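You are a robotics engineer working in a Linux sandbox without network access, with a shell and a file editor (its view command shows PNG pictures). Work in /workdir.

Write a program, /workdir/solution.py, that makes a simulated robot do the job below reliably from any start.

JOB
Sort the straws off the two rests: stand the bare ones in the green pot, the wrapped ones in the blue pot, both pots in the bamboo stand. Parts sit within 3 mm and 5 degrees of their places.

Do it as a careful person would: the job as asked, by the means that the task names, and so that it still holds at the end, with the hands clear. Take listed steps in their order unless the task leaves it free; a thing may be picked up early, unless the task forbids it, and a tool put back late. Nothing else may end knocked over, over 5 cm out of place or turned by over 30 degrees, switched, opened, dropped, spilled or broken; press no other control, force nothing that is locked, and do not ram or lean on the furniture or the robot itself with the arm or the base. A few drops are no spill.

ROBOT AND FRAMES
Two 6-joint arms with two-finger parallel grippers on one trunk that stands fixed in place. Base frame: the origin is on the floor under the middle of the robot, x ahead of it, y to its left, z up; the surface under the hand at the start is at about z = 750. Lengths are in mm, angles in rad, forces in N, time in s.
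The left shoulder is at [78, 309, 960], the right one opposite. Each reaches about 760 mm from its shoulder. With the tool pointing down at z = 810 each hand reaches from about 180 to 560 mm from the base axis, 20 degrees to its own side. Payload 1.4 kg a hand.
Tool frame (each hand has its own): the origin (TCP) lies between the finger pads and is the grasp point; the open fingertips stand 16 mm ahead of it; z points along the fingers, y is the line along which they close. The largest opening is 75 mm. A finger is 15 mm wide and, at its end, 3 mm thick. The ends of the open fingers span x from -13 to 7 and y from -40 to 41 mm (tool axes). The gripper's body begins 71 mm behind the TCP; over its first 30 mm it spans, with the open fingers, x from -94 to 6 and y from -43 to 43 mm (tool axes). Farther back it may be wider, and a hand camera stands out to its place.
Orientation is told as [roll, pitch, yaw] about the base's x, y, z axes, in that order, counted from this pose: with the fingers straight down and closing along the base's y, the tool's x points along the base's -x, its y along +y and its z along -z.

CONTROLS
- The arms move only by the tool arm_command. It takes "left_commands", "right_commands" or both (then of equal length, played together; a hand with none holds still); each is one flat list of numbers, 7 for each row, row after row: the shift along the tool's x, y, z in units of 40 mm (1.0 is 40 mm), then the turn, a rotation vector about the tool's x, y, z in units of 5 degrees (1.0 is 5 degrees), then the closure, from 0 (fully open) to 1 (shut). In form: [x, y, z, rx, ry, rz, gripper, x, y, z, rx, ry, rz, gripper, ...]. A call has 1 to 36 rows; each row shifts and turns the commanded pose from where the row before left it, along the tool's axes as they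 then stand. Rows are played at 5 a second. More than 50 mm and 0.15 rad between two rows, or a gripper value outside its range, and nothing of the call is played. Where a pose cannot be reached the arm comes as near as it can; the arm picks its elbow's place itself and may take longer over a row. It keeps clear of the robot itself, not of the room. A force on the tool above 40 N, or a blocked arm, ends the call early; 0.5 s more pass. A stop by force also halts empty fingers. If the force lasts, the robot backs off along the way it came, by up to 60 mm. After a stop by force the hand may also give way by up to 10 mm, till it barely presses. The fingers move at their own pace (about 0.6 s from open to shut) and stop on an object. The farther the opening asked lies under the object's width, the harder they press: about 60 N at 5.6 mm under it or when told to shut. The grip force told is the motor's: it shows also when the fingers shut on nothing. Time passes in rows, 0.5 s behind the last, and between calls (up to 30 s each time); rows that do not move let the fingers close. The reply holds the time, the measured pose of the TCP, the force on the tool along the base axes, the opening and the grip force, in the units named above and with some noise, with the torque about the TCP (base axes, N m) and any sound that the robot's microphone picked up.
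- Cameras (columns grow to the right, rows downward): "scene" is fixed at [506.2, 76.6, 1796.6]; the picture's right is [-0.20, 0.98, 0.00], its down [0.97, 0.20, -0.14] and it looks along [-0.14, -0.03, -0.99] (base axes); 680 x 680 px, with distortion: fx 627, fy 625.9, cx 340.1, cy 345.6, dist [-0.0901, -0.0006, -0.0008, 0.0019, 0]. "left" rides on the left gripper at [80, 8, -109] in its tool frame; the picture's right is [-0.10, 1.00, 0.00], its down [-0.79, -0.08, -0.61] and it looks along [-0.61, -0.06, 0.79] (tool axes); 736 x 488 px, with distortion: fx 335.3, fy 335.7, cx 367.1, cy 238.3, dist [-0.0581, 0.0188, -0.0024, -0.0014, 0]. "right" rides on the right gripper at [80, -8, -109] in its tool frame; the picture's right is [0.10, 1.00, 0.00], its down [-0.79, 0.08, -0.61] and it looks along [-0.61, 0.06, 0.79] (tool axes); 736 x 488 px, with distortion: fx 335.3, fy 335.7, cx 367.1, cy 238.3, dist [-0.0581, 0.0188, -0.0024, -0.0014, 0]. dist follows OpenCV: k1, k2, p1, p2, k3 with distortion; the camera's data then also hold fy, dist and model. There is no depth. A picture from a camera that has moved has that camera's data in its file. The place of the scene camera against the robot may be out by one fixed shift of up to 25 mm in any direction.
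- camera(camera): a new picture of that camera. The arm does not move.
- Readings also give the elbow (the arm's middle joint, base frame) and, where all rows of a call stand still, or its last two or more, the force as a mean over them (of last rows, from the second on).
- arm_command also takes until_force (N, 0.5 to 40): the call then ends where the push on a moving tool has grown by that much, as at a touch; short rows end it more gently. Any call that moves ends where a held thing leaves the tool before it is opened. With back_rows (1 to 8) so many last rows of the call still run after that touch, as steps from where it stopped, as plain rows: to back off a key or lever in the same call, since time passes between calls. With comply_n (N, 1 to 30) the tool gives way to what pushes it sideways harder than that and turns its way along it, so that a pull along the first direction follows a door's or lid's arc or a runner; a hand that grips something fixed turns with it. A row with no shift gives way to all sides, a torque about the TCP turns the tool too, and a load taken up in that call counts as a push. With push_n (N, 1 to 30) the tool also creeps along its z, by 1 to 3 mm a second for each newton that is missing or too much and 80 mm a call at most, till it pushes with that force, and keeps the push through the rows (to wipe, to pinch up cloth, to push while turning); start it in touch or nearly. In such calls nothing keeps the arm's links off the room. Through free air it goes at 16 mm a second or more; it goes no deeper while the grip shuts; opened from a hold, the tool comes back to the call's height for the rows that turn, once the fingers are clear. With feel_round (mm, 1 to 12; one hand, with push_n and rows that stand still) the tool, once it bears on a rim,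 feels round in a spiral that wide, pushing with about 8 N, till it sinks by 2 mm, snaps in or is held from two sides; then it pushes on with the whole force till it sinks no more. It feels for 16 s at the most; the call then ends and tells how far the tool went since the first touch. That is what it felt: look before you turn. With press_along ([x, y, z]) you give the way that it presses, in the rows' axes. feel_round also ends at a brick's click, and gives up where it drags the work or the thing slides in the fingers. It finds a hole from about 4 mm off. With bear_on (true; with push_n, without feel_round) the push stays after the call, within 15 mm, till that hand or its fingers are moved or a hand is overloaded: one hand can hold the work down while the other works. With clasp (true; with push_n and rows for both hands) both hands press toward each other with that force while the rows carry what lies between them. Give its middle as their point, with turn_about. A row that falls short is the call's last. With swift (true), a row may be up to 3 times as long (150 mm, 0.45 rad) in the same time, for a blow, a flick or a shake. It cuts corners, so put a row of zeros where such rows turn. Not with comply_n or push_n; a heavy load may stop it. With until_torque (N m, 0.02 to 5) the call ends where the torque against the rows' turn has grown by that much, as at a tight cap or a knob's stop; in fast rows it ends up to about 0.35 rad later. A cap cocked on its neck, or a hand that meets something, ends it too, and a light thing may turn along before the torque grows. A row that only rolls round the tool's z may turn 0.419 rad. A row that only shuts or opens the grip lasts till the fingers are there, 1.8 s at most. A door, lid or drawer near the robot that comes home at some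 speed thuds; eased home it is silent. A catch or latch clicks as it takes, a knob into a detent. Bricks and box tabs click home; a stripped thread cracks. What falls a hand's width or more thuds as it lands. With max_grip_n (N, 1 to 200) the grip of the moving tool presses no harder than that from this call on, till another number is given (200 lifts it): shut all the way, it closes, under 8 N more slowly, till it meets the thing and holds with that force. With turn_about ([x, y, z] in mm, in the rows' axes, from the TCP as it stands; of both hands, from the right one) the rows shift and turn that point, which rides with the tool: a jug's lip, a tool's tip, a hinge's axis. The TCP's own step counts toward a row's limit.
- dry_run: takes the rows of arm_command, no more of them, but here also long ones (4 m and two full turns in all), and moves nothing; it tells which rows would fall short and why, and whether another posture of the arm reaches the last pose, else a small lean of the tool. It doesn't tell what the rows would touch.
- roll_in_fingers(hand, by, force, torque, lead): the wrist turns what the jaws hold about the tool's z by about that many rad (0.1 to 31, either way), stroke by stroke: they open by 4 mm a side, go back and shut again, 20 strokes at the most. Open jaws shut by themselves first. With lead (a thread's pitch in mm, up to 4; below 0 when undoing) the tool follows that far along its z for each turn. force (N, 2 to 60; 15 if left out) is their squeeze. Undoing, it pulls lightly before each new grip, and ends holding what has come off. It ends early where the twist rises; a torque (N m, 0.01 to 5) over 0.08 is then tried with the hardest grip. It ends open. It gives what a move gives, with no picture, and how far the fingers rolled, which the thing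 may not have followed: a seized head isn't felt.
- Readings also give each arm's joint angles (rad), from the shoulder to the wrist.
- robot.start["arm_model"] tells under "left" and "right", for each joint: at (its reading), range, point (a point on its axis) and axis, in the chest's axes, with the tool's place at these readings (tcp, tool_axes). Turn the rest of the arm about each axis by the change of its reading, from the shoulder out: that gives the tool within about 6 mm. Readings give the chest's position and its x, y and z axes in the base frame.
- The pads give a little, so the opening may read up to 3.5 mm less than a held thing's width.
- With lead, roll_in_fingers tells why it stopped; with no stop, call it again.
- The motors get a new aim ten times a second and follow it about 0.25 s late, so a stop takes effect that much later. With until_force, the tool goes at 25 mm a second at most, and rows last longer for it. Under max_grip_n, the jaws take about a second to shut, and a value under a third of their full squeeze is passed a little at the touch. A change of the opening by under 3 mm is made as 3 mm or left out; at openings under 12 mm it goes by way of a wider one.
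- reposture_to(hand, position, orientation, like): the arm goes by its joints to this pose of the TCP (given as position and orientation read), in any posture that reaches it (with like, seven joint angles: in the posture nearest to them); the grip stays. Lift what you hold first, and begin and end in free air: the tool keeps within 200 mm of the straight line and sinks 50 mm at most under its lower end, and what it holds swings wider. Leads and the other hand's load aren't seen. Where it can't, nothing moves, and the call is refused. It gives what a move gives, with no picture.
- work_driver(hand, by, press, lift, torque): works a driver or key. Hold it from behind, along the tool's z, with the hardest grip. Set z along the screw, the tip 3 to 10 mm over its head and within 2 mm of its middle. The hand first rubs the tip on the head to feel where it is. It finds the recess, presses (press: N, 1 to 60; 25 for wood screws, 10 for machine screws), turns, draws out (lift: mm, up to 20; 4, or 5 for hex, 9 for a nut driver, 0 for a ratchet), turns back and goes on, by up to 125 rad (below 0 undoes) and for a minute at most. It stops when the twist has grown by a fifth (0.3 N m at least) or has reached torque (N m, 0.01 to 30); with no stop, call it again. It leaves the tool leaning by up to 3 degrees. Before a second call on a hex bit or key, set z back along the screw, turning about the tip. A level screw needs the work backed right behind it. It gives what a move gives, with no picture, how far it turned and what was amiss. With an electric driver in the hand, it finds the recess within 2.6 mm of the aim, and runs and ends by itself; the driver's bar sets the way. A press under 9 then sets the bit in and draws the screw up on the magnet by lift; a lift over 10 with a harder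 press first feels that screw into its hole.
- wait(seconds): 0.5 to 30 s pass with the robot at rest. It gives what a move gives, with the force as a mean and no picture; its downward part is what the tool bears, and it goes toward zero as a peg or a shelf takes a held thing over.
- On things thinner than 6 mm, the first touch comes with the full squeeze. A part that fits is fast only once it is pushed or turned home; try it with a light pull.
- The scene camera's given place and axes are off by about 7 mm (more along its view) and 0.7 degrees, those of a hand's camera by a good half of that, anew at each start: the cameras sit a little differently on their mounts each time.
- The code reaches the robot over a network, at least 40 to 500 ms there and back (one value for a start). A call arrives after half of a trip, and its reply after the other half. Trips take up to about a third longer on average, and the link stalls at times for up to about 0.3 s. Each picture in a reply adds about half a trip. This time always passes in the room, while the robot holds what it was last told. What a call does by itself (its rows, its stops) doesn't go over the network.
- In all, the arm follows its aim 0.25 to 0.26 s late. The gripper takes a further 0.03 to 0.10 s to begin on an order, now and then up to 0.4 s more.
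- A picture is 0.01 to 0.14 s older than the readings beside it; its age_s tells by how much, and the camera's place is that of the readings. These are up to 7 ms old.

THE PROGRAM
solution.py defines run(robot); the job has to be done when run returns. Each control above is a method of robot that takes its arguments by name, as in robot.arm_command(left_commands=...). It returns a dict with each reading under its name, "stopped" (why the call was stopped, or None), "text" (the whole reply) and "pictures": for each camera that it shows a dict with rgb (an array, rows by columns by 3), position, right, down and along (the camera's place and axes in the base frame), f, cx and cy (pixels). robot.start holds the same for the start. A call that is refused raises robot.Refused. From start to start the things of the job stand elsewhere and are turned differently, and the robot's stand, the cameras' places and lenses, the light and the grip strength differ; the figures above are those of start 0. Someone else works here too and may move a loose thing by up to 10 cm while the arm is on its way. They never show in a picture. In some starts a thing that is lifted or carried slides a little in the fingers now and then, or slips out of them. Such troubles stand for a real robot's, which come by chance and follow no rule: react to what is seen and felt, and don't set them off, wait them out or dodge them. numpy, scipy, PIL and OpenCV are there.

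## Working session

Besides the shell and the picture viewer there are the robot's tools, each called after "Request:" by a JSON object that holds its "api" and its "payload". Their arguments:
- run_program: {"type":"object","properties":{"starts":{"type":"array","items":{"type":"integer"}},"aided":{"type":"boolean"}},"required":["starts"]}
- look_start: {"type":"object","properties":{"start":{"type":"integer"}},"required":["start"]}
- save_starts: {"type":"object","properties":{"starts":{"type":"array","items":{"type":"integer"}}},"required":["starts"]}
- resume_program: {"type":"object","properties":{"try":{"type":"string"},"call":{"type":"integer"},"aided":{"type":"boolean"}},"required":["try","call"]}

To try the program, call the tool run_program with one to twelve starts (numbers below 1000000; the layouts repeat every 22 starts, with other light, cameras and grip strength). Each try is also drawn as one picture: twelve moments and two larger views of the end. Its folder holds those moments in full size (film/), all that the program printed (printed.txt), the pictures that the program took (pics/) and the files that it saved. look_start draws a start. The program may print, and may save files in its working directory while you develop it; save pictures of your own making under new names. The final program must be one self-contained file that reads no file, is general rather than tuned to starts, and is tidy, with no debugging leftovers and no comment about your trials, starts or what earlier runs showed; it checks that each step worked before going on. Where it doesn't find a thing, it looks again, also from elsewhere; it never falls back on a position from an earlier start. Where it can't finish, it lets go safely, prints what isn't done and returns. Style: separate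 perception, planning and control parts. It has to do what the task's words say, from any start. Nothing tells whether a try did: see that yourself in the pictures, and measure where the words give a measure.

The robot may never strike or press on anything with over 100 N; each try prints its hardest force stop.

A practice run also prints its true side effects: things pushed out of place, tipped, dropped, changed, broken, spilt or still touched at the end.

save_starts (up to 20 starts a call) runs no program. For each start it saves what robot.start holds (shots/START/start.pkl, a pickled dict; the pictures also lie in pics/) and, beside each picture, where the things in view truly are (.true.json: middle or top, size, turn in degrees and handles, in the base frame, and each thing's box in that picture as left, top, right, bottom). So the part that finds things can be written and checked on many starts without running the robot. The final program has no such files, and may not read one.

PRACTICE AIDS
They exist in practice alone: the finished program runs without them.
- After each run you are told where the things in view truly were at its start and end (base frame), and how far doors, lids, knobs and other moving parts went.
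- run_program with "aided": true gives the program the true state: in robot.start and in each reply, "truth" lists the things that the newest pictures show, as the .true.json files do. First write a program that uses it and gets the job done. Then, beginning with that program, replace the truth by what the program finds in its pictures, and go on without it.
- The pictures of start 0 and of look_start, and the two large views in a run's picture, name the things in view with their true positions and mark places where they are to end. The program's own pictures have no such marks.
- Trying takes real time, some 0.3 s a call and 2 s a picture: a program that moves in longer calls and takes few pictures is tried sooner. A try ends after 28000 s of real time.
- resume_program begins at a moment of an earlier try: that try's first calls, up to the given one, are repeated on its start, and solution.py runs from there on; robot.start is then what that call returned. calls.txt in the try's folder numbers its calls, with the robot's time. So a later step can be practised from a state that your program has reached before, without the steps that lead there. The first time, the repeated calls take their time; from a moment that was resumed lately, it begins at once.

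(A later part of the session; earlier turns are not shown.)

```bash
cd /workdir; cat dev/src/3_perception.py
```

```text
# ============================================================================
# Perception: pictures, the estimate of the world, and finding things
# ============================================================================


def spread(turns, shifts):
    """Standard deviations of a pose, from degrees and millimetres."""
    return np.r_[np.broadcast_to(turns, 3) * DEG, np.broadcast_to(shifts, 3)]


def picture_pose(picture):
    return from_axes([picture["right"], picture["down"], picture["along"]], picture["position"])


def read_pose(reply, hand):
    pose = shift(*reply[hand + "_position"])
    pose[:3, :3] = Rotation.from_euler("xyz", reply[hand + "_orientation"]).as_matrix()
    return pose @ TOOL_DOWN


class View:
    """A picture together with the camera that took it."""

    def __init__(self, picture, camera):
        self.lens, self.camera = picture, camera
        self.rgb = cv2.GaussianBlur(np.asarray(picture["rgb"], np.float32), (0, 0), 0.7)
        red, green, blue = np.moveaxis(self.rgb, -1, 0)
        self.channels = ((red + green + blue) / 3, blue, 2 * (green - np.maximum(red, blue)), 1.5 * (blue - red))

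    def project(self, points):
        """Pixels of points in the world; far outside the picture for those that it cannot show."""
        local = apply(inverse(self.camera.pose), points)
        x, y = np.moveaxis(local[..., :2] / np.maximum(local[..., 2:], 1), -1, 0)
        k1, k2, p1, p2, _ = self.lens["dist"]
        square = x * x + y * y
        gain = 1 + k1 * square + k2 * square ** 2
        pixels = np.stack([self.lens["f"] * (x * gain + 2 * p1 * x * y + p2 * (square + 2 * x * x)) + self.lens["cx"],
                           self.lens["fy"] * (y * gain + 2 * p2 * x * y + p1 * (square + 2 * y * y)) + self.lens["cy"]], -1)
        return np.where(((local[..., 2] > 20) & (square < 2.2))[..., None], pixels, -1e3)

    def inside(self, pixels, border=4):
        return ((pixels > border) & (pixels < np.array(self.rgb.shape[1::-1]) - border - 1)).all(-1)

    def sample(self, channel, pixels):
        return map_coordinates(self.channels[channel], [pixels[..., 1], pixels[..., 0]], order=1, mode="nearest")

    def steps(self, pixels, normals, channels, reach):
        """The rise in brightness across each edge, at offsets up to the reach along its normal."""
        offsets = np.arange(-reach - 1, reach + 1.01, 0.5)
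        tangents = normals[:, ::-1] * [1, -1]
        spots = (pixels[:, None, None] + offsets[:, None, None] * normals[:, None, None]
                 + np.array([-1.5, 0, 1.5])[:, None] * tangents[:, None, None])
        profiles = np.zeros(spots.shape[:2])
        for channel in np.unique(channels):
            profiles[channels == channel] = self.sample(int(channel), spots[channels == channel]).mean(-1)
        return offsets[2:-2], profiles[:, 4:] - profiles[:, :-4]


class Outline:
    """The edges that some bodies should show in a view, and how they shift with the unknowns."""

    def __init__(self, world, view, bodies):
        eye = view.camera.place
        rows, owners = [], []
        for index, body in enumerate(bodies):
            pose = body.pose
            local = body.edges(apply(inverse(pose), eye))
            rows.append(np.hstack([apply(pose, local[:, :3]), local[:, 3:6] @ pose[:3, :3].T,
                                   local[:, 6:9] @ pose[:3, :3].T, local[:, 9:]]))
            owners += [index] * len(local)
        rows, owners = np.vstack(rows), np.array(owners, int)
        shown = world.visible(view, rows[:, :3], [bodies[index] for index in owners])
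        rows, self.owners = rows[shown], owners[shown]
        points, self.channels = rows[:, :3], rows[:, 9]
        self.pixels = view.project(points)
        flow = np.stack([view.project(points + 0.1 * axis) - self.pixels for axis in np.eye(3)], -1) / 0.1
        self.normals = unit(np.einsum("nij,nj->ni", flow, rows[:, 3:6])[:, ::-1] * [1, -1])
        self.normals *= np.sign(np.einsum("ni,nij,nj->n", self.normals, flow, rows[:, 6:9]))[:, None]
        gradient = np.einsum("ni,nij->nj", self.normals, flow)
        self.jacobian = np.zeros((len(points), len(world.covariance)))
        for body, slot in world.slots().items():
            carried = np.array([body in other.lineage() for other in bodies], float)[self.owners]
            sign = carried - (body in view.camera.lineage())
            if sign.any():
                twists = np.hstack([np.cross(points - body.place, gradient), gradient])
                self.jacobian[:, slot] = sign[:, None] * twists @ body.motion()


class World:
    """A Kalman filter over the poses of all things and cameras and the errors of both arms."""

    EDGE_NOISE, EDGE_STEP, INLIER = 0.8, 7.0, 1.3

    def __init__(self, start):
        self.bodies, self.covariance = [], np.zeros((0, 0))
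        self.random = np.random.default_rng(0)
        self.hands = {name: self.add(Hand(name), ERROR_SPREAD) for name in HANDS}
        self.note(start)
        scene = Body("scene", picture_pose(start["pictures"]["scene"]))
        self.cameras = {"scene": self.add(scene, spread(0.7, 14))}
        for name, hand in self.hands.items():
            mount = inverse(read_pose(start, name)) @ picture_pose(start["pictures"][name])
            self.cameras[name] = self.add(Body(name + " camera", mount, hand), spread(0.3, 3.5))

    def note(self, reply):
        for name, hand in self.hands.items():
            hand.joints = np.delete(np.array(reply[name + "_joint angles"], float), 2)
            hand.opening = float(np.clip(reply[name + "_grip_width"], 0, FULL_OPENING))

    def all(self, kind):
        return [body for body in self.bodies if isinstance(body, kind)]

    def things(self):
        return self.all((Stand, Rest, Pot, Straw))

    def other(self, hand):
        return next(other for other in self.hands.values() if other is not hand)

    def held(self, hand):
        return next((thing for thing in self.things() if thing.parent is hand), None)

    def slots(self):
        ends = np.cumsum([body.size for body in self.bodies])
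        return {body: slice(end - body.size, end) for body, end in zip(self.bodies, ends)}

    def add(self, body, deviation):
        self.bodies.append(body)
        self.covariance = np.pad(self.covariance, (0, body.size))
        self.loosen(body, deviation)
        return body

    def remove(self, body):
        slot = self.slots()[body]
        self.covariance = np.delete(np.delete(self.covariance, slot, 0), slot, 1)
        self.bodies.remove(body)

    def loosen(self, body, deviation):
        """Add to the doubt about a body. A held thing turns about the grasp point."""
        slot, root = self.slots()[body], np.diag(deviation)
        if isinstance(body.parent, Hand) and body in self.things():
            root[3:] += np.cross(root[:3].T, body.state[:3, 3]).T
        self.covariance[slot, slot] += root @ root.T + 1e-9 * np.eye(body.size)

    def put(self, body, pose, deviation, parent=None, source=None):
        """Give a body a new pose. It shares the errors of the source: the camera or hand that told the pose."""
        if body in self.bodies:
            self.remove(body)
        body.parent, body.state = parent, pose if parent is None else inverse(parent.pose) @ pose
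        self.add(body, deviation)
        slots, sharing = self.slots(), np.eye(len(self.covariance))
        for link in source.lineage() if source else []:
            motion = link.motion()
            motion[3:] += np.cross(motion[:3].T, body.place - link.place).T
            sharing[slots[body], slots[link]] = motion * (deviation > 0)[:, None]
        self.covariance = sharing @ self.covariance @ sharing.T
        return body

    def snapshot(self):
        return {body: (body.state, body.parent) for body in self.bodies}, self.covariance.copy()

    def restore(self, snapshot):
        self.bodies, self.covariance = list(snapshot[0]), snapshot[1].copy()
        for body, (state, parent) in snapshot[0].items():
            body.state, body.parent = state, parent

    def visible(self, view, points, owners=None):
        """Which points lie in the picture with nothing known in front of them."""
        shown = view.inside(view.project(points))
        eye = view.camera.place
        owners = [None] * len(points) if owners is None else owners
        solids = [(body, body.pose, part) for body in self.things() for part in body.parts]
        for hand in self.hands.values():
            own = view.camera.parent is hand
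            pose = hand.pose
            solids += [(hand, pose, part) for part in (hand.parts[:-2] if own else hand.parts)]
            solids += [] if own else [(hand, *link) for link in hand.links(hand.joints)]
        for body, pose, part in solids:
            subject = shown & np.array([owner is not body and not isinstance(owner, Fingers) for owner in owners], bool)
            margin = 0.7 if not isinstance(body, Hand) else 1.5 if view.camera.parent is body else 6.0
            back = inverse(pose)
            shown[subject] = ~part.blocks(apply(back, points[subject]), apply(back, eye), margin)
        return shown

    def observe(self, view, bodies=None):
        """Fit the estimate to a view. For each body in it, tell the share of its edges that was found."""
        bodies = self.things() if bodies is None else bodies
        if view.camera.parent is not None:
            self._renew_remainder(view.camera.parent)
        before = self.snapshot()
        shares = self._fit(view, bodies)
        missed = [body for body, share in shares.items() if share < FOUND]
        if missed:
            self.restore(before)
            others = [body for body in shares if body not in missed]
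            if others:
                self._fit(view, others)
        return shares

    def _renew_remainder(self, hand):
        index = np.arange(len(self.covariance))[self.slots()[hand]][REMAINDER]
        self.covariance[index, :] = self.covariance[:, index] = 0
        self.covariance[index, index] = ERROR_SPREAD[REMAINDER] ** 2
        hand.state = np.r_[hand.state[:REMAINDER.start], NO_ERROR[REMAINDER]]

    def _fit(self, view, bodies):
        root = np.linalg.cholesky(self.covariance)
        slots, states = self.slots(), {body: body.state for body in self.bodies}

        def outline_at(guess):
            step = root @ guess
            for body, slot in slots.items():
                body.state = body.moved(states[body], step[slot])
            return Outline(self, view, bodies)

        guess = np.zeros(len(root))
        outline = outline_at(guess)
        if len(outline.pixels) < 8:
            return {}
        for scale in (1.0, 0.3):
            if len(outline.pixels) >= 8:
                guess = guess + scale * self._search(view, outline, outline.jacobian @ root * scale)
                outline = outline_at(guess)
        doubt = np.eye(len(root)) * 0.01
        for width in (6.0, 4.0, 3.0, 2.5):
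            slopes = outline.jacobian @ root
            widths = np.minimum(np.hypot(width, 2 * np.sqrt(((slopes @ doubt) * slopes).sum(1))), 10)
            offsets, found = self._nearest_edges(view, outline, widths)
            step = np.zeros(len(root))
            for _ in range(5):
                weights = found / (1 + ((offsets - slopes @ step) * 4 / widths) ** 2) / self.EDGE_NOISE ** 2
                doubt = np.linalg.inv(slopes.T @ (slopes * weights[:, None]) + np.eye(len(root)))
                step = doubt @ (slopes.T @ (weights * offsets) - guess)
            guess = guess + step
            outline = outline_at(guess)
        covariance = root @ doubt @ root.T
        self.covariance = (covariance + covariance.T) / 2
        offsets, found = self._nearest_edges(view, outline, np.full(len(outline.pixels), 3.0))
        found &= abs(offsets) < self.INLIER
        return {body: found[outline.owners == index].mean() for index, body in enumerate(bodies)
                if (outline.owners == index).sum() >= 10}

    def _search(self, view, outline, slopes):
        """Seek, by ever narrower random draws, the step that lays the most edges on the picture's."""
        reach = int(min(3 * np.linalg.norm(slopes, axis=1).max(), 70))
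        if reach < 4:
            return np.zeros(slopes.shape[1])
        offsets, steps = view.steps(outline.pixels, outline.normals, outline.channels, reach + 6)
        steps = np.clip(steps, 0, 30)
        ways = np.linalg.svd(slopes, full_matrices=False)[2][:10]
        slopes, rows = slopes @ ways.T, np.arange(len(steps))
        mean, scatter = np.zeros(len(ways)), np.eye(len(ways))
        for blur in (9, 7, 5, 3, 2)[0 if reach > 15 else 2:]:
            support = gaussian_filter1d(maximum_filter1d(steps, 2 * blur + 1, axis=1), blur, axis=1)
            draws = self.random.multivariate_normal(mean, scatter, 2500 if reach > 15 else 600)
            columns = np.clip(((draws @ slopes.T - offsets[0]) * 2).round().astype(int), 0, len(offsets) - 1)
            scores = support[rows, columns].mean(1) - 0.02 * (draws ** 2).sum(1)
            best = draws[np.argsort(-scores)[:40]]
            mean, scatter = best[:10].mean(0), 1.5 * np.cov(best.T)
        return mean @ ways

    def _nearest_edges(self, view, outline, widths):
        offsets, steps = view.steps(outline.pixels, outline.normals, outline.channels, 12)
        peaks = (steps[:, 1:-1] >= steps[:, :-2]) & (steps[:, 1:-1] >= steps[:, 2:])
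        nearness = np.exp(-0.5 * (offsets[1:-1] / widths[:, None]) ** 2)
        best = (steps[:, 1:-1] * peaks * nearness).argmax(1) + 1
        before, peak, after = (steps[np.arange(len(steps)), best + k] for k in (-1, 0, 1))
        offset = offsets[best] + 0.5 * np.clip(0.5 * (before - after) / np.minimum(before - 2 * peak + after, -1e-6), -1, 1)
        return offset, (peak > self.EDGE_STEP) & (abs(offset) < 1.5 * widths)


FOUND = 0.45  # share of its edges that shows a thing to be where it was expected
ON_TABLE = spread((0, 0, 3), (6, 6, 0))
IN_NOTCH = spread((0.1, 0, 0.4), (0.7, 6, 0.2))
IN_FINGERS = spread((0.5, 1.5, 0.5), (1.5, 0.4, 1.5))
SLIP_OF_STRAW = spread((0, 6, 0), (0, 0, 1))
SLIP_OF_POT = spread((0.7, 2.5, 0.3), (3, 0.3, 2))
NUDGE = spread(0, (1, 1, 0))
STRAY_HINT, STRAY_PLAIN = 3.0, 7.0  # scores worth a closer look, if a straw is missing and if none is
WORK_AREA = ((200.0, 900.0), (-700.0, 700.0))
TOP_STEP, RIDGE_STEP = 2.5, 2.0  # mm to a pixel in views laid flat


def top_view(world, view, height, area, channel=GREY, step=TOP_STEP):
    """The view laid flat on a level plane: values, where no arm hides them, and the plane's points."""
    xs, ys = np.meshgrid(np.arange(*area[0], step), np.arange(*area[1], step), indexing="ij")
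    points = np.stack([xs, ys, np.full(xs.shape, TABLE + height)], -1)
    pixels = view.project(points)
    clear = view.inside(pixels) & ~arm_mask(world, view)[tuple(
        np.clip(pixels[..., k].round().astype(int), 0, view.rgb.shape[1 - k] - 1) for k in (1, 0))]
    return view.sample(channel, pixels).astype(np.float32), clear, points


def arm_mask(world, view):
    """The pixels that the arms cover."""
    mask = np.zeros(view.rgb.shape[:2], np.uint8)
    back = inverse(view.camera.pose)
    for hand in world.hands.values():
        own = view.camera.parent is hand
        solids = [(hand.pose, part) for part in (hand.parts[:-3] if own else hand.parts)]
        for pose, part in solids + ([] if own else hand.links(hand.joints)):
            corners = apply(back @ pose, part.corners)
            if corners[:, 2].min() > 5:
                pixels = corners[:, :2] / corners[:, 2:] * view.lens["f"] + [view.lens["cx"], view.lens["cy"]]
                exact = view.project(apply(pose, part.corners))
                pixels = np.where(exact > -1e3, exact, pixels)
                cv2.fillConvexPoly(mask, cv2.convexHull(pixels.astype(np.int32)), 1)
    return cv2.dilate(mask, np.ones((7, 7), np.uint8)) > 0


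def candidates(world, view, kind, area, count):
    """Poses on the table at which the view from above is most like that kind of thing."""
    rim = 60 if kind is Pot else 150
    area = [(low - rim, high + rim) for low, high in area]
    values, clear, points = top_view(world, view, kind.PATTERN_HEIGHT, area, WHITE if kind is Pot else GREY)
    if not clear.any():
        return []
    values[~clear] = np.median(values[clear])
    values += world.random.normal(0, 3, values.shape).astype(np.float32)
    half = int(rim / TOP_STEP)
    xs, ys = np.mgrid[-half:half + 1, -half:half + 1] * TOP_STEP
    scores = []
    for angle in kind.PATTERN_TURNS:
        pattern, counts = kind.pattern(xs * np.cos(angle) + ys * np.sin(angle), ys * np.cos(angle) - xs * np.sin(angle))
        scores.append(cv2.matchTemplate(values, pattern.astype(np.float32), cv2.TM_CCOEFF_NORMED,
                                        mask=counts.astype(np.float32)))
    scores, points = np.nan_to_num(scores), points[half:-half, half:-half]
    poses = []
    while len(poses) < count and scores.max() > 0.4:
        angle, row, column = np.unravel_index(scores.argmax(), scores.shape)
        poses.append(shift(*points[row, column, :2], TABLE) @ turn("z", kind.PATTERN_TURNS[angle]))
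        scores[:, np.linalg.norm(points - points[row, column], axis=-1) < 45] = 0
    return poses


def locate(world, view, body, area=WORK_AREA):
    """Find a stand, a rest or a pot anywhere in the area, and enter it in the world."""
    rivals = [other.place for other in world.all(type(body)) if other is not body]
    before, best = world.snapshot(), (FOUND + 0.1, None)
    for pose in candidates(world, view, type(body), area, 3 + len(rivals)):
        if any(np.linalg.norm(pose[:2, 3] - place[:2]) < 60 for place in rivals):
            continue
        world.put(body, pose, ON_TABLE, source=view.camera)
        share = world.observe(view, [body]).get(body, 0)
        if share > best[0] + (0.15 if best[1] else 0):
            best = share, world.snapshot()
        world.restore(before)
    if best[1]:
        world.restore(best[1])
    return best[1] is not None


def notch_contents(world, view, rest):
    """For each notch of a rest: "bare", "wrapped", "empty", or None where it is hidden."""
    contents = []
    for notch in rest.NOTCHES:
        line = np.array([[notch, y, rest.STRAW_HEIGHT] for y in np.linspace(-45, 45, 13)])
        points = apply(rest.pose, [line + [offset, 0, 0] for offset in (0, -11, 11)])
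        seen = ~arm_mask(world, view)[tuple(np.clip(view.project(points[0]), 0, np.array(view.rgb.shape[1::-1]) - 1)
                                            .astype(int).T[::-1])] & view.inside(view.project(points[0]))
        if seen.sum() < 5:
            contents.append(None)
            continue
        middle, *beside = view.sample(WHITE, view.project(points))[:, seen]
        ratio = np.median(middle / np.maximum(np.max(beside, axis=0), 1))
        contents.append("bare" if ratio < 0.78 else "wrapped" if ratio > 1.3 else "empty")
    return contents


def wall_colour(world, view, pot):
    """GREEN or BLUE if the pot's wall clearly shows that colour in the view."""
    facing = bearing(apply(inverse(pot.pose), view.camera.place))
    points = apply(pot.pose, np.vstack([ring(pot.radius(z), z, facing + np.linspace(-0.6, 0.6, 5))
                                        for z in range(30, 125, 12)]))
    points = points[world.visible(view, points, [pot] * len(points))]
    if len(points) < 12:
        return None
    columns, rows = view.project(points).round().astype(int).T
    red, green, blue = np.median(view.rgb[rows, columns], axis=0) + 1
    if green > 1.2 * red and green > 1.1 * blue:
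        return GREEN
    return BLUE if blue > 1.45 * red and blue > 1.15 * green else None


def fit_lengthwise(world, view, straw):
    """Slide a straw's estimate along its axis to where the view shows its ends."""
    reach = 45
    line = straw.place + np.arange(-straw.half - reach, straw.half + reach + 1)[:, None] * straw.axis
    across = (straw.radius + 3) * unit(np.cross(straw.axis, view.camera.place - straw.place))
    middle, *beside = straw.sign * view.sample(straw.channel, view.project(np.array([line, line + across, line - across])))
    contrast = middle - np.max(beside, axis=0)
    evidence = np.clip(contrast / (15 if straw.wrapped else 4) - 1, -1, 1) * world.visible(view, line, [straw] * len(line))
    offsets = np.arange(-reach, reach + 1)
    scores = np.convolve(evidence, np.ones(int(2 * straw.half) + 1), "valid") - 0.3 * abs(offsets)
    straw.state = straw.state @ shift(z=offsets[scores.argmax()])


def ridges(values, clear, angle, length):
    """How much a straw-like bright line at that angle stands out, for each spot of a top view."""
    along, half = np.array([np.sin(angle), np.cos(angle)]), int(length / 2 / RIDGE_STEP)
    beside = [cv2.warpAffine(values, np.c_[np.eye(2), way * 7 / RIDGE_STEP * along[::-1] * [1, -1]],
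                             values.shape[::-1], borderMode=cv2.BORDER_REPLICATE) for way in (1, -1)]
    kernel = np.zeros((2 * half + 1, 2 * half + 1), np.float32)
    cv2.line(kernel, *[tuple((half + way * half * along).round().astype(int).tolist()) for way in (1, -1)], 1)
    return cv2.filter2D(np.clip(values - np.maximum(*beside), -4, 16) * clear, -1, kernel / kernel.sum())


def stray_candidates(world, view, tidy_view, wrapped):
    """Straws of one kind that the view shows off their notches and the tidy view does not, with a score each."""
    model, height = Straw(wrapped, None), 10.0
    values, clear, points = top_view(world, view, height, WORK_AREA, model.channel, RIDGE_STEP)
    before = tidy_view.sample(model.channel, tidy_view.project(points)).astype(np.float32)
    eye = view.camera.place
    for thing in world.all((Pot, Straw)):
        back = inverse(thing.pose)
        solid = Sheaf(thing) if isinstance(thing, Pot) and thing.straws else thing
        for part in {*thing.parts, *solid.parts}:
            clear &= ~part.blocks(apply(back, points), apply(back, eye), 1.5)
    for rest in world.all(Rest) if wrapped else []:
        back = inverse(rest.pose)
        for rib in rest.parts[1:]:
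            clear &= ~rib.blocks(apply(back, points), apply(back, eye), 0)
    angles = np.arange(0, 180, 2.5) * DEG
    scores = np.array([ridges(model.sign * values, clear, angle, 2 * model.half)
                       - cv2.dilate(ridges(model.sign * before, clear, angle, 2 * model.half), np.ones((3, 3))).clip(0)
                       for angle in angles])
    for _ in range(3):
        angle, row, column = np.unravel_index(scores.argmax(), scores.shape)
        pose = shift(*points[row, column]) @ turn("z", angles[angle]) @ turn("y", np.pi / 2)
        yield scores.max(), Straw(wrapped, pose)
        local = apply(inverse(pose), points)
        scores[:, (np.hypot(local[..., 0], local[..., 1]) < 12) & (abs(local[..., 2]) < 2 * model.half)] = 0


def name_pots(world, view, shares):
    """Give the pots that the view shows their colour."""
    for pot in world.all(Pot):
        colour = wall_colour(world, view, pot)
        if pot.colour is None and colour not in [other.colour for other in world.all(Pot)]:
            pot.colour, pot.name = colour, "green pot" if colour == GREEN else "blue pot"


def pinched(held):
    """The pose in the tool that a straw takes when the fingers close on it."""
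    axis = unit(held[:3, 2] * [1, 0, 1])
    return from_axes([np.cross([0, 1, 0], axis), [0, 1, 0], axis], held[:3, 3] * [1, 0, 1])


cradled = pinched


def sits(pot, hole, tolerance):
    """Whether the pot stands upright in the hole, its middle that near the hole's axis."""
    offset = apply(pot.pose, pot.HEIGHT / 2 * UP) - hole - pot.HEIGHT / 2 * UP
    return np.hypot(offset[0], offset[1]) < tolerance and abs(offset[2]) < 3 and pot.axis[2] > np.cos(3 * DEG)
```

```bash
cd /workdir; cat dev/src/4_planning.py
```

```text
# ============================================================================
# Planning: clearance, routes, viewpoints, grasps and releases
# ============================================================================

STRAW_OPENING = 27.0
# Ways to lead a straw into a pot: its tilt away from the hand (degrees), and how far short of the middle it passes the rim.
SLANTS = ((6, -5), (0, 0), (12, -10), (0, 9), (-4, 18))
EASY_DROP = 70  # how far a straw may fall in its pot before a gentler way is sought
EASY_STRETCH = 750  # how far from an arm's base a pot can be filled with ease
POT_GRIP_HEIGHT = 86.0
POT_STANDOFF = 58.0  # how far behind its grasp the open hand comes down beside a pot
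POT_LIFT = Stand.HEIGHT + 15
ROBOT_BODY = (Convex(box((-100, 180), (-420, 420), (780, 900))),
              Convex(box((10, 115), (245, 355), (880, 1020))), Convex(box((10, 115), (-355, -245), (880, 1020))))
NO_LOAD = np.zeros((0, 3))
StrawMove = collections.namedtuple("StrawMove", "straw hand grasp goal drop berth")
PotMove = collections.namedtuple("PotMove", "cost pot place hand hold goal")


def cloud(solid, spacing):
    """Points spread over a convex solid."""
    first, second = np.triu_indices(len(solid.corners), 1)
    shares = np.linspace(0, 1, 25)[:, None, None]
    points = (solid.corners[first] * shares + solid.corners[second] * (1 - shares)).reshape(-1, 3)
    points = np.vstack([solid.corners, points[solid.distance(points) > -1]])
    kept = np.unique((points / spacing).round(), axis=0, return_index=True)[1]
    return np.vstack([solid.corners, points[kept]])


@functools.lru_cache(maxsize=None)
def hand_cloud(opening):
    return np.vstack([cloud(part, 6) for part in Hand.fingers(opening)]
                     + [cloud(part, 16) for part in (Hand.BODY, Hand.MOTORS, Hand.LENS, Hand.STALK)])


@functools.lru_cache(maxsize=None)
def link_cloud(solid):
    return cloud(solid, 45)


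def load_cloud(thing, held):
    """Points of a straw or a pot that has that pose in the tool."""
    if isinstance(thing, Straw):
        return apply(held, np.linspace(-thing.half - 4, thing.half + 4, 20)[:, None] * UP)
    return apply(held, rings(*[(Pot.radius(z), z) for z in np.linspace(0, Pot.HEIGHT, 8)]))


def arm_points(hand, joints):
    """A few points along the forearm and the hand, to keep the two arms apart."""
    _, elbow, wrist, tool = arm_frames(hand.side, joints, hand.state)
    return np.vstack([np.linspace(elbow[:3, 3], wrist[:3, 3], 3), apply(tool, [[-44, 0, -150], [-30, 0, -60], [0, 0, 0]])])


def outward(hand, point):
    """The level direction from the arm's base to a point."""
    return unit((point - arm_base(hand.side)) * [1, 1, 0])


def stretch(hand, point):
    """The level distance from the arm's base."""
    return np.linalg.norm((point - arm_base(hand.side) - hand.state[BASE][:3])[..., :2], axis=-1)


def raised(pose, height):
    return shift(z=height) @ pose


def backed_off(pose, distance):
    """The pose drawn back on the level, against the way that the fingers point."""
    return shift(*(-distance * unit(pose[:3, 2] * [1, 1, 0]))) @ pose


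class Room:
    """What one arm has to keep clear of: the things, the robot's body and the other arm in the given postures."""

    def __init__(self, world, hand, opening, load=NO_LOAD, ignore=(), other_postures=()):
        self.hand = hand
        self.points = np.vstack([hand_cloud(round(opening)), load])
        things = [thing for thing in world.things() if not isinstance(thing.parent, Hand) and thing not in ignore]
        things += [Sheaf(pot) for pot in things if isinstance(pot, Pot) and pot.straws]
        self.solids = [self._entry(thing.pose, part) for thing in things for part in thing.parts]
        self.solids += [self._entry(np.eye(4), part) for part in ROBOT_BODY]
        self.other_arm = [arm_points(world.other(hand), joints) for joints in other_postures]

    @staticmethod
    def _entry(pose, part):
        corners = apply(pose, part.corners)
        return inverse(pose), part, corners.min(0) - 60, corners.max(0) + 60

    def gap_of(self, points):
        """The least distance of the points from the table and the solids, up to 60 mm."""
        gap = min(60.0, points[:, 2].min() - TABLE)
        points = points[points[:, 2] < TABLE + 330]
        for back, part, low, high in self.solids:
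            near = points[((points > low) & (points < high)).all(1)]
            if len(near):
                gap = min(gap, part.distance(apply(back, near)).min())
        return gap

    def gap(self, joints):
        tool = arm_frames(self.hand.side, joints, self.hand.state)[3]
        links = [apply(pose, link_cloud(solid)) for pose, solid in self.hand.links(joints)[1:]]
        apart = [np.linalg.norm(arm_points(self.hand, joints)[:, None] - points, axis=-1).min() - 190
                 for points in self.other_arm]
        return min([self.gap_of(np.vstack([apply(tool, self.points)] + links))] + apart)

    def joints(self, pose):
        return solve_joints(self.hand.side, pose, self.hand.state)

    def reaches(self, pose, spare):
        """Whether the arm would still reach the pose if it lay that much farther out."""
        return self.joints(shift(*(spare * outward(self.hand, pose[:3, 3]))) @ pose) is not None

    def admits(self, poses, margin):
        """Whether the arm reaches all the poses and keeps the margin at each."""
        postures = []
        for pose in poses:
            postures.append(self.joints(pose))
            if postures[-1] is None:
                return False
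        return all(self.gap(joints) >= margin for joints in postures)

    def route(self, goal, margin=22.0):
        """Postures that lead from the present one to the goal, or None. Near a tight end the margin tapers off."""
        start = self.hand.joints
        ends = [(joints, self.gap(joints) - 3) for joints in (start, goal)]

        def clear(joints):
            return self.gap(joints) >= min([margin] + [gap + 50 * abs(joints - end).max() for end, gap in ends])

        for vias in self._detours(start, goal):
            stops = [start] + vias + [goal]
            if all(joints is not None for joints in vias) and all(
                    clear(joints) for first, second in zip(stops, stops[1:])
                    for joints in np.linspace(first, second, 2 + int(abs(second - first).max() / 0.04))[1:]):
                return stops[1:]
        return None

    def _detours(self, start, goal):
        ends = [arm_frames(self.hand.side, joints, self.hand.state)[3] for joints in (start, goal)]
        yield []
        for rise, back in itertools.product((50, 110, 190, 280), (0, 50, 120)):
            lifted = [self.joints(shift(*(rise * UP - back * outward(self.hand, pose[:3, 3]))) @ pose) for pose in ends]
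            yield from ([lifted[0]], [lifted[1]], lifted)
        random = np.random.default_rng(0)
        for count in [1] * 120 + [2] * 200:
            yield [self.joints(shift(*random.normal([-40, 0, 100], 90)) @ between(*ends, share))
                   for share in np.sort(random.uniform(size=count))]

    def level_route(self, start, goal, margin=7.0):
        """Poses that lead a load from the start to the goal in straight lines, as low as can be, or None."""
        across = unit(np.cross(UP, goal[:3, 3] - start[:3, 3]))
        for rise, aside in itertools.product((0, 50, 130, 230), (0, 30, -30, 60, -60, 100, -100, 140, -140)):
            first, last = raised(start, rise), raised(goal, rise)
            stops = [start, first, shift(*(aside * across)) @ between(first, last, 0.5), last, goal]
            poses = [between(a, b, share) for a, b in zip(stops, stops[1:])
                     for share in np.linspace(0, 1, 2 + int(np.linalg.norm(b[:3, 3] - a[:3, 3]) / 12))[1:]]
            if self.admits(poses, margin):
                return [pose for pose, needed in zip(stops[1:], (rise, aside, rise, True)) if needed]
        return None


def viewpoints(room, camera, target, pitches, distances, swings=(0, 20, -20, 40, -40)):
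    """Postures in which the hand's camera shows the target between the fingers, the preferred first."""
    heading = bearing(outward(room.hand, target))
    for swing, distance, pitch in itertools.product(swings, distances, pitches):
        pose = tool_pose(target, heading - room.hand.side * swing * DEG, pitch * DEG)
        pose = pose @ shift(*-(camera.state[:3, 3] + distance * np.array([-np.sin(21 * DEG), 0, np.cos(21 * DEG)])))
        if room.admits([pose], 35):
            yield room.joints(pose)


def above(grasp, height):
    """A pose on the way to a straw: straight down at the last, before that along the leaning fingers."""
    return raised(backed_off(grasp, max(height - 12, 0) * max(-grasp[2, 0], 0) / abs(grasp[2, 2])), height)


def straw_view(grasp):
    """From here the hand's camera shows the straw that it is about to grasp."""
    return raised(grasp @ shift(35), 65)


def straw_grasps(world, hand, straw, spare):
    """Grasps near the end of a lying straw that will be its top, the preferred first."""
    room = Room(world, hand, STRAW_OPENING, ignore=[straw])
    options = [(0.8 * abs(lean - 2) + abs(stub - 23), way, stub, lean * DEG) for way in (1, -1)
               for stub in (14, 18, 22, 27, 32, 42, 48, 56, 64, 80) for lean in range(-10, 40, 5)]
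    for _, way, stub, lean in sorted(options):
        axis = way * straw.axis
        centred = tool_pose(straw.place + (straw.half - stub) * axis, bearing(axis), lean + np.arcsin(axis[2]))
        if not room.reaches(centred, spare):
            continue
        lying_low = centred[2, 3] < TABLE + 14
        for depth in (8.0, 11.0, 13.0, 14.5) if lying_low else (5.0, 8.0):
            pose = centred @ shift(1, 0, -depth)
            if room.admits([pose], -1.5 if lying_low else 3) and room.admits(
                    [above(pose, 12), above(pose, 30), above(pose, 60), straw_view(pose)], 3):
                yield pose
                break


def footward(held):
    """For a straw with that pose in the tool: the way to its foot, and the tool's pitch at which it lies level."""
    down = held[:3, 2] * np.sign(held[0, 2])
    return down, np.arctan2(-down[2], down[0])


class Insertion:
    """The way of a held straw into a pot: from clear above it, through the mouth, down to the release."""

    def __init__(self, straw, held, sheaf, slant, heading, drop):
        (tilt, short), (down, lean) = slant, footward(held)
        pose = tool_pose(np.zeros(3), heading, np.pi / 2 + lean - tilt * DEG)
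        axis, foot = -pose[:3, :3] @ down, apply(pose, held[:3, 3] + straw.half * down)
        passage = sheaf.place + Pot.HEIGHT * UP - ring(short, 0.0, [heading])[0]
        self.descent = [shift(*(passage + axis * z / axis[2] - foot)) @ pose
                        for z in np.linspace(12, Pot.FLOOR + drop - Pot.HEIGHT, 6)]
        self.mouth, self.release, self.drop = self.descent[0], self.descent[-1], drop
        self.clear = raised(self.mouth, sheaf.top - Pot.HEIGHT)
        self.away = raised(backed_off(self.release, 45), 35)


def plan_insertion(world, hand, straw, held, pot, spare):
    """The way into the pot that lets a straw with that pose in the tool fall the least, or None."""
    room, sheaf = Room(world, hand, STRAW_OPENING, ignore=[straw, pot]), Sheaf(pot, straw)
    heading, margin = bearing(outward(hand, pot.place)), 3 + spare / 5

    def spares_pot(way):
        return all(min(pot.distance(points).min(), sheaf.distance(points).min()) >= margin
                   for points in (apply(pose, room.points) for pose in way.descent[::-1]))

    options = []
    for rank, slant in enumerate(SLANTS):
        drop = next((drop for drop in range(38, int(112 - spare), 6)
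                     if spares_pot(Insertion(straw, held, sheaf, slant, heading, drop))), None)
        if drop is not None:
            options += [(5 * rank + 0.3 * abs(swing) + 0.5 * drop, slant, heading + swing * DEG, drop)
                        for swing in range(-45, 46, 15)]
    for _, *choice in sorted(options):
        way = Insertion(straw, held, sheaf, *choice)
        if room.reaches(way.clear, spare) and room.admits([way.release, way.mouth, way.clear, way.away], margin + 4):
            return way
    return None


def nearest_first(hands, point):
    return sorted(hands, key=lambda hand: stretch(hand, point))


def plan_direct(world, straw, pot, hands, spare):
    """A move that stands the straw in the pot, or None."""
    for hand in nearest_first(hands, straw.place):
        for grasp in straw_grasps(world, hand, straw, spare / 2):
            way = plan_insertion(world, hand, straw, inverse(grasp) @ straw.pose, pot, spare)
            if way is not None:
                return StrawMove(straw, hand, grasp, way.release, way.drop, None)
    return None


@contextlib.contextmanager
def supposing(thing, pose):
    """Plan for a while as if the thing had that pose."""
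    state, parent = thing.state, thing.parent
    thing.state, thing.parent = pose, None
    try:
        yield
    finally:
        thing.state, thing.parent = state, parent


def berths(world, hand, straw):
    """Free notches for the straw, as (rest, pose), with the straw drawn toward the arm; the nearest first."""
    options = []
    for rest in world.all(Rest):
        taken = [other.state[0, 3] for other in world.all(Straw) if other.parent is rest and other is not straw]
        drawn = np.sign(apply(inverse(rest.pose), arm_base(hand.side))[1]) * (straw.half - rest.RIB_OFFSET - 6)
        options += [(rest, rest.pose @ rest.notch_pose(notch, drawn))
                    for notch in rest.NOTCHES if all(abs(notch - other) > 10 for other in taken)]
    return sorted(options, key=lambda option: stretch(hand, option[1][:3, 3]))


def laying(room, held, target):
    """The tool's pose at which a straw with that pose in the tool lies at the target, or None."""
    for way in (1, -1):
        pose = tool_pose(np.zeros(3), bearing(way * target[:3, 2]), footward(held)[1])
        pose = shift(*(target[:3, 3] - apply(pose, held[:3, 3]))) @ pose
        if room.admits([pose, above(pose, 12), above(pose, 30), above(pose, 60)], 3):
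            return pose
    return None


def plan_straw(world, straw, pot, hands, spare):
    """The direct move of a straw or, if it would then fall far, a move to a better notch first; or None."""
    best = plan_direct(world, straw, pot, hands, spare)
    for hand in nearest_first(hands, straw.place):
        if best is not None and best.drop <= EASY_DROP:
            break
        room = Room(world, hand, STRAW_OPENING, ignore=[straw])
        grasps = list(itertools.islice(straw_grasps(world, hand, straw, spare / 2), 40))
        for rest, pose in berths(world, hand, straw)[:6] if grasps else []:
            with supposing(straw, pose):
                then = plan_direct(world, straw, pot, [hand], spare + 4)
            if then is not None and (best is None or then.drop < best.drop - 15):
                goals = ((grasp, laying(room, inverse(grasp) @ straw.pose, pose)) for grasp in grasps)
                best = next((StrawMove(straw, hand, grasp, goal, then.drop, (rest, pose))
                             for grasp, goal in goals if goal is not None), best)
    return best


def choose_straw(world, straws, pot, busy):
    """The next move: strays first, then the easy straws of the hand that is at work; or None."""
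    hands = list(world.hands.values())

    def order(straw):
        hand = nearest_first(hands, straw.place)[0]
        return straw.parent is not None, hand is not busy, stretch(hand, straw.place)

    straws = sorted(straws, key=order)
    direct = (plan_direct(world, straw, pot, hands, 10) for straw in straws if straw.parent is not None)
    others = (plan_straw(world, straw, pot, hands, 10) for straw in straws)
    easy = (move for move in direct if move is not None and move.drop <= EASY_DROP and straws[0].parent is not None)
    return next((move for move in itertools.chain(easy, others) if move is not None), None)


def pot_grip(pitch):
    """The pose of a pot in a tool that holds it from the side."""
    return inverse(tool_pose([-8, 0, POT_GRIP_HEIGHT], 0, pitch))


def pot_hold(held, place, heading):
    """The tool's pose at which a pot with that pose in the tool stands upright at the place."""
    grip = inverse(held)
    return shift(*place) @ turn("z", heading - bearing(grip[:3, 2])) @ grip


def pot_approach(hold):
    """The poses by which the open hand comes to a pot; it leaves by the same."""
    return [raised(backed_off(hold, POT_STANDOFF + 20), 90), raised(backed_off(hold, POT_STANDOFF), 40),
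            backed_off(hold, POT_STANDOFF)]


def pot_holds(world, hand, pot, held, place, margin):
    """Holds of the pot at a place that have a free way in and out, as (cost, pose), the freest first."""
    room = Room(world, hand, FULL_OPENING, ignore=[pot])
    options = []
    for swing in range(-64, 65, 8):
        hold = pot_hold(held, place, bearing(outward(hand, place)) + swing * DEG)
        poses = [hold, raised(hold, TABLE + POT_LIFT - place[2]), backed_off(hold, POT_STANDOFF / 2)] + pot_approach(hold)
        if room.reaches(hold, margin) and room.admits(poses, margin):
            gap = min(room.gap(room.joints(pose)) for pose in poses)
            options.append((0.08 * abs(swing) - min(gap, 16), hold))
    return sorted(options, key=lambda option: option[0])


def plan_carry(world, hand, pot, held, start, place, margin):
    """The way of a lifted pot to above the place, as (cost, route, hold at the place), or None."""
    room = Room(world, hand, 2 * Pot.radius(POT_GRIP_HEIGHT), load_cloud(pot, held), ignore=[pot])
    for cost, hold in pot_holds(world, hand, pot, held, place, margin)[:3]:
        route = room.level_route(start, raised(hold, TABLE + POT_LIFT - place[2]), margin)
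        if route is not None:
            return cost + len(route) + 0.05 * (max(pose[2, 3] for pose in route) - start[2, 3]), route, hold
    return None


def plan_pot(world, pot, places):
    """The best way to bring the pot to the first of the places that it can go to, or None."""
    picks = []
    for hand, pitch in itertools.product(world.hands.values(), (70, 67, 64, 60)):
        held = pot_grip(pitch * DEG)
        picks += [(cost + 1.2 * (70 - pitch) + 0.04 * stretch(hand, pot.place), hand, held, hold)
                  for cost, hold in pot_holds(world, hand, pot, held, pot.place, 5)[:1]]
    for place in places:
        options = []
        for cost, hand, held, hold in sorted(picks, key=lambda pick: pick[0])[:5]:
            carry = plan_carry(world, hand, pot, held, raised(hold, TABLE + POT_LIFT - pot.place[2]), place, 5)
            if carry is not None:
                options.append(PotMove(cost + carry[0], pot, place, hand, hold, carry[2]))
        if options:
            return min(options, key=lambda move: move.cost)
    return None


def filling_places(world, pot):
    """Other free places on the table within easy reach of both arms and out of the hands' way, with their costs."""
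    stand = world.all(Stand)[0]
    places = box(np.arange(stand.place[0], 730, 12), np.arange(-240, 241, 12), (TABLE,))
    farthest = np.max([stretch(hand, places) for hand in world.hands.values()], axis=0)
    gaps = [thing.distance(places + 3 * UP) - Pot.RIM_RADIUS for thing in world.all((Stand, Rest))]
    gaps += [np.linalg.norm((places - other.place)[:, :2], axis=1) - 108 for other in world.all(Pot) if other is not pot]
    gaps += [straw.distance(places + 22 * UP) - 95 for straw in world.all(Straw) if not isinstance(straw.parent, Hand)]
    gap, way = np.min(gaps, axis=0), np.linalg.norm(places - pot.place, axis=1)
    costs = 0.5 * way + np.maximum(farthest - 680, 0) - 3 * np.minimum(gap, 50)
    free = (farthest < EASY_STRETCH - 20) & (gap > 12) & (way > 25)
    return sorted(zip(costs[free], places[free]), key=lambda option: option[0])


def plan_staging(world, pots):
    """A move of one of the pots to a filling place that leaves a good one for the other, or None."""
    for pot in pots:
        options, places = [], []
        for cost, place in filling_places(world, pot):
            with supposing(pot, shift(*place)):
                others = [filling_places(world, other) for other in pots if other is not pot]
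            if all(others):
                options.append((cost + sum(later[0][0] for later in others), place))
        for _, place in sorted(options, key=lambda option: option[0]):
            if all(np.linalg.norm(place - other) > 30 for other in places):
                places.append(place)
        move = plan_pot(world, pot, places[:12])
        if move is not None:
            return move
    return None


def plan_seating(world, places):
    """The move of that pot to its place which best leaves a way for the other, or None."""
    options = []
    for pot, place in places.items():
        move = plan_pot(world, pot, [place])
        if move is not None:
            with supposing(pot, shift(*place)):
                later = [plan_pot(world, other, [places[other]]) for other in places if other is not pot]
            options.append((move.cost + sum(1000 if after is None else after.cost for after in later), move))
    return min(options, key=lambda option: option[0], default=(0, None))[1]
```

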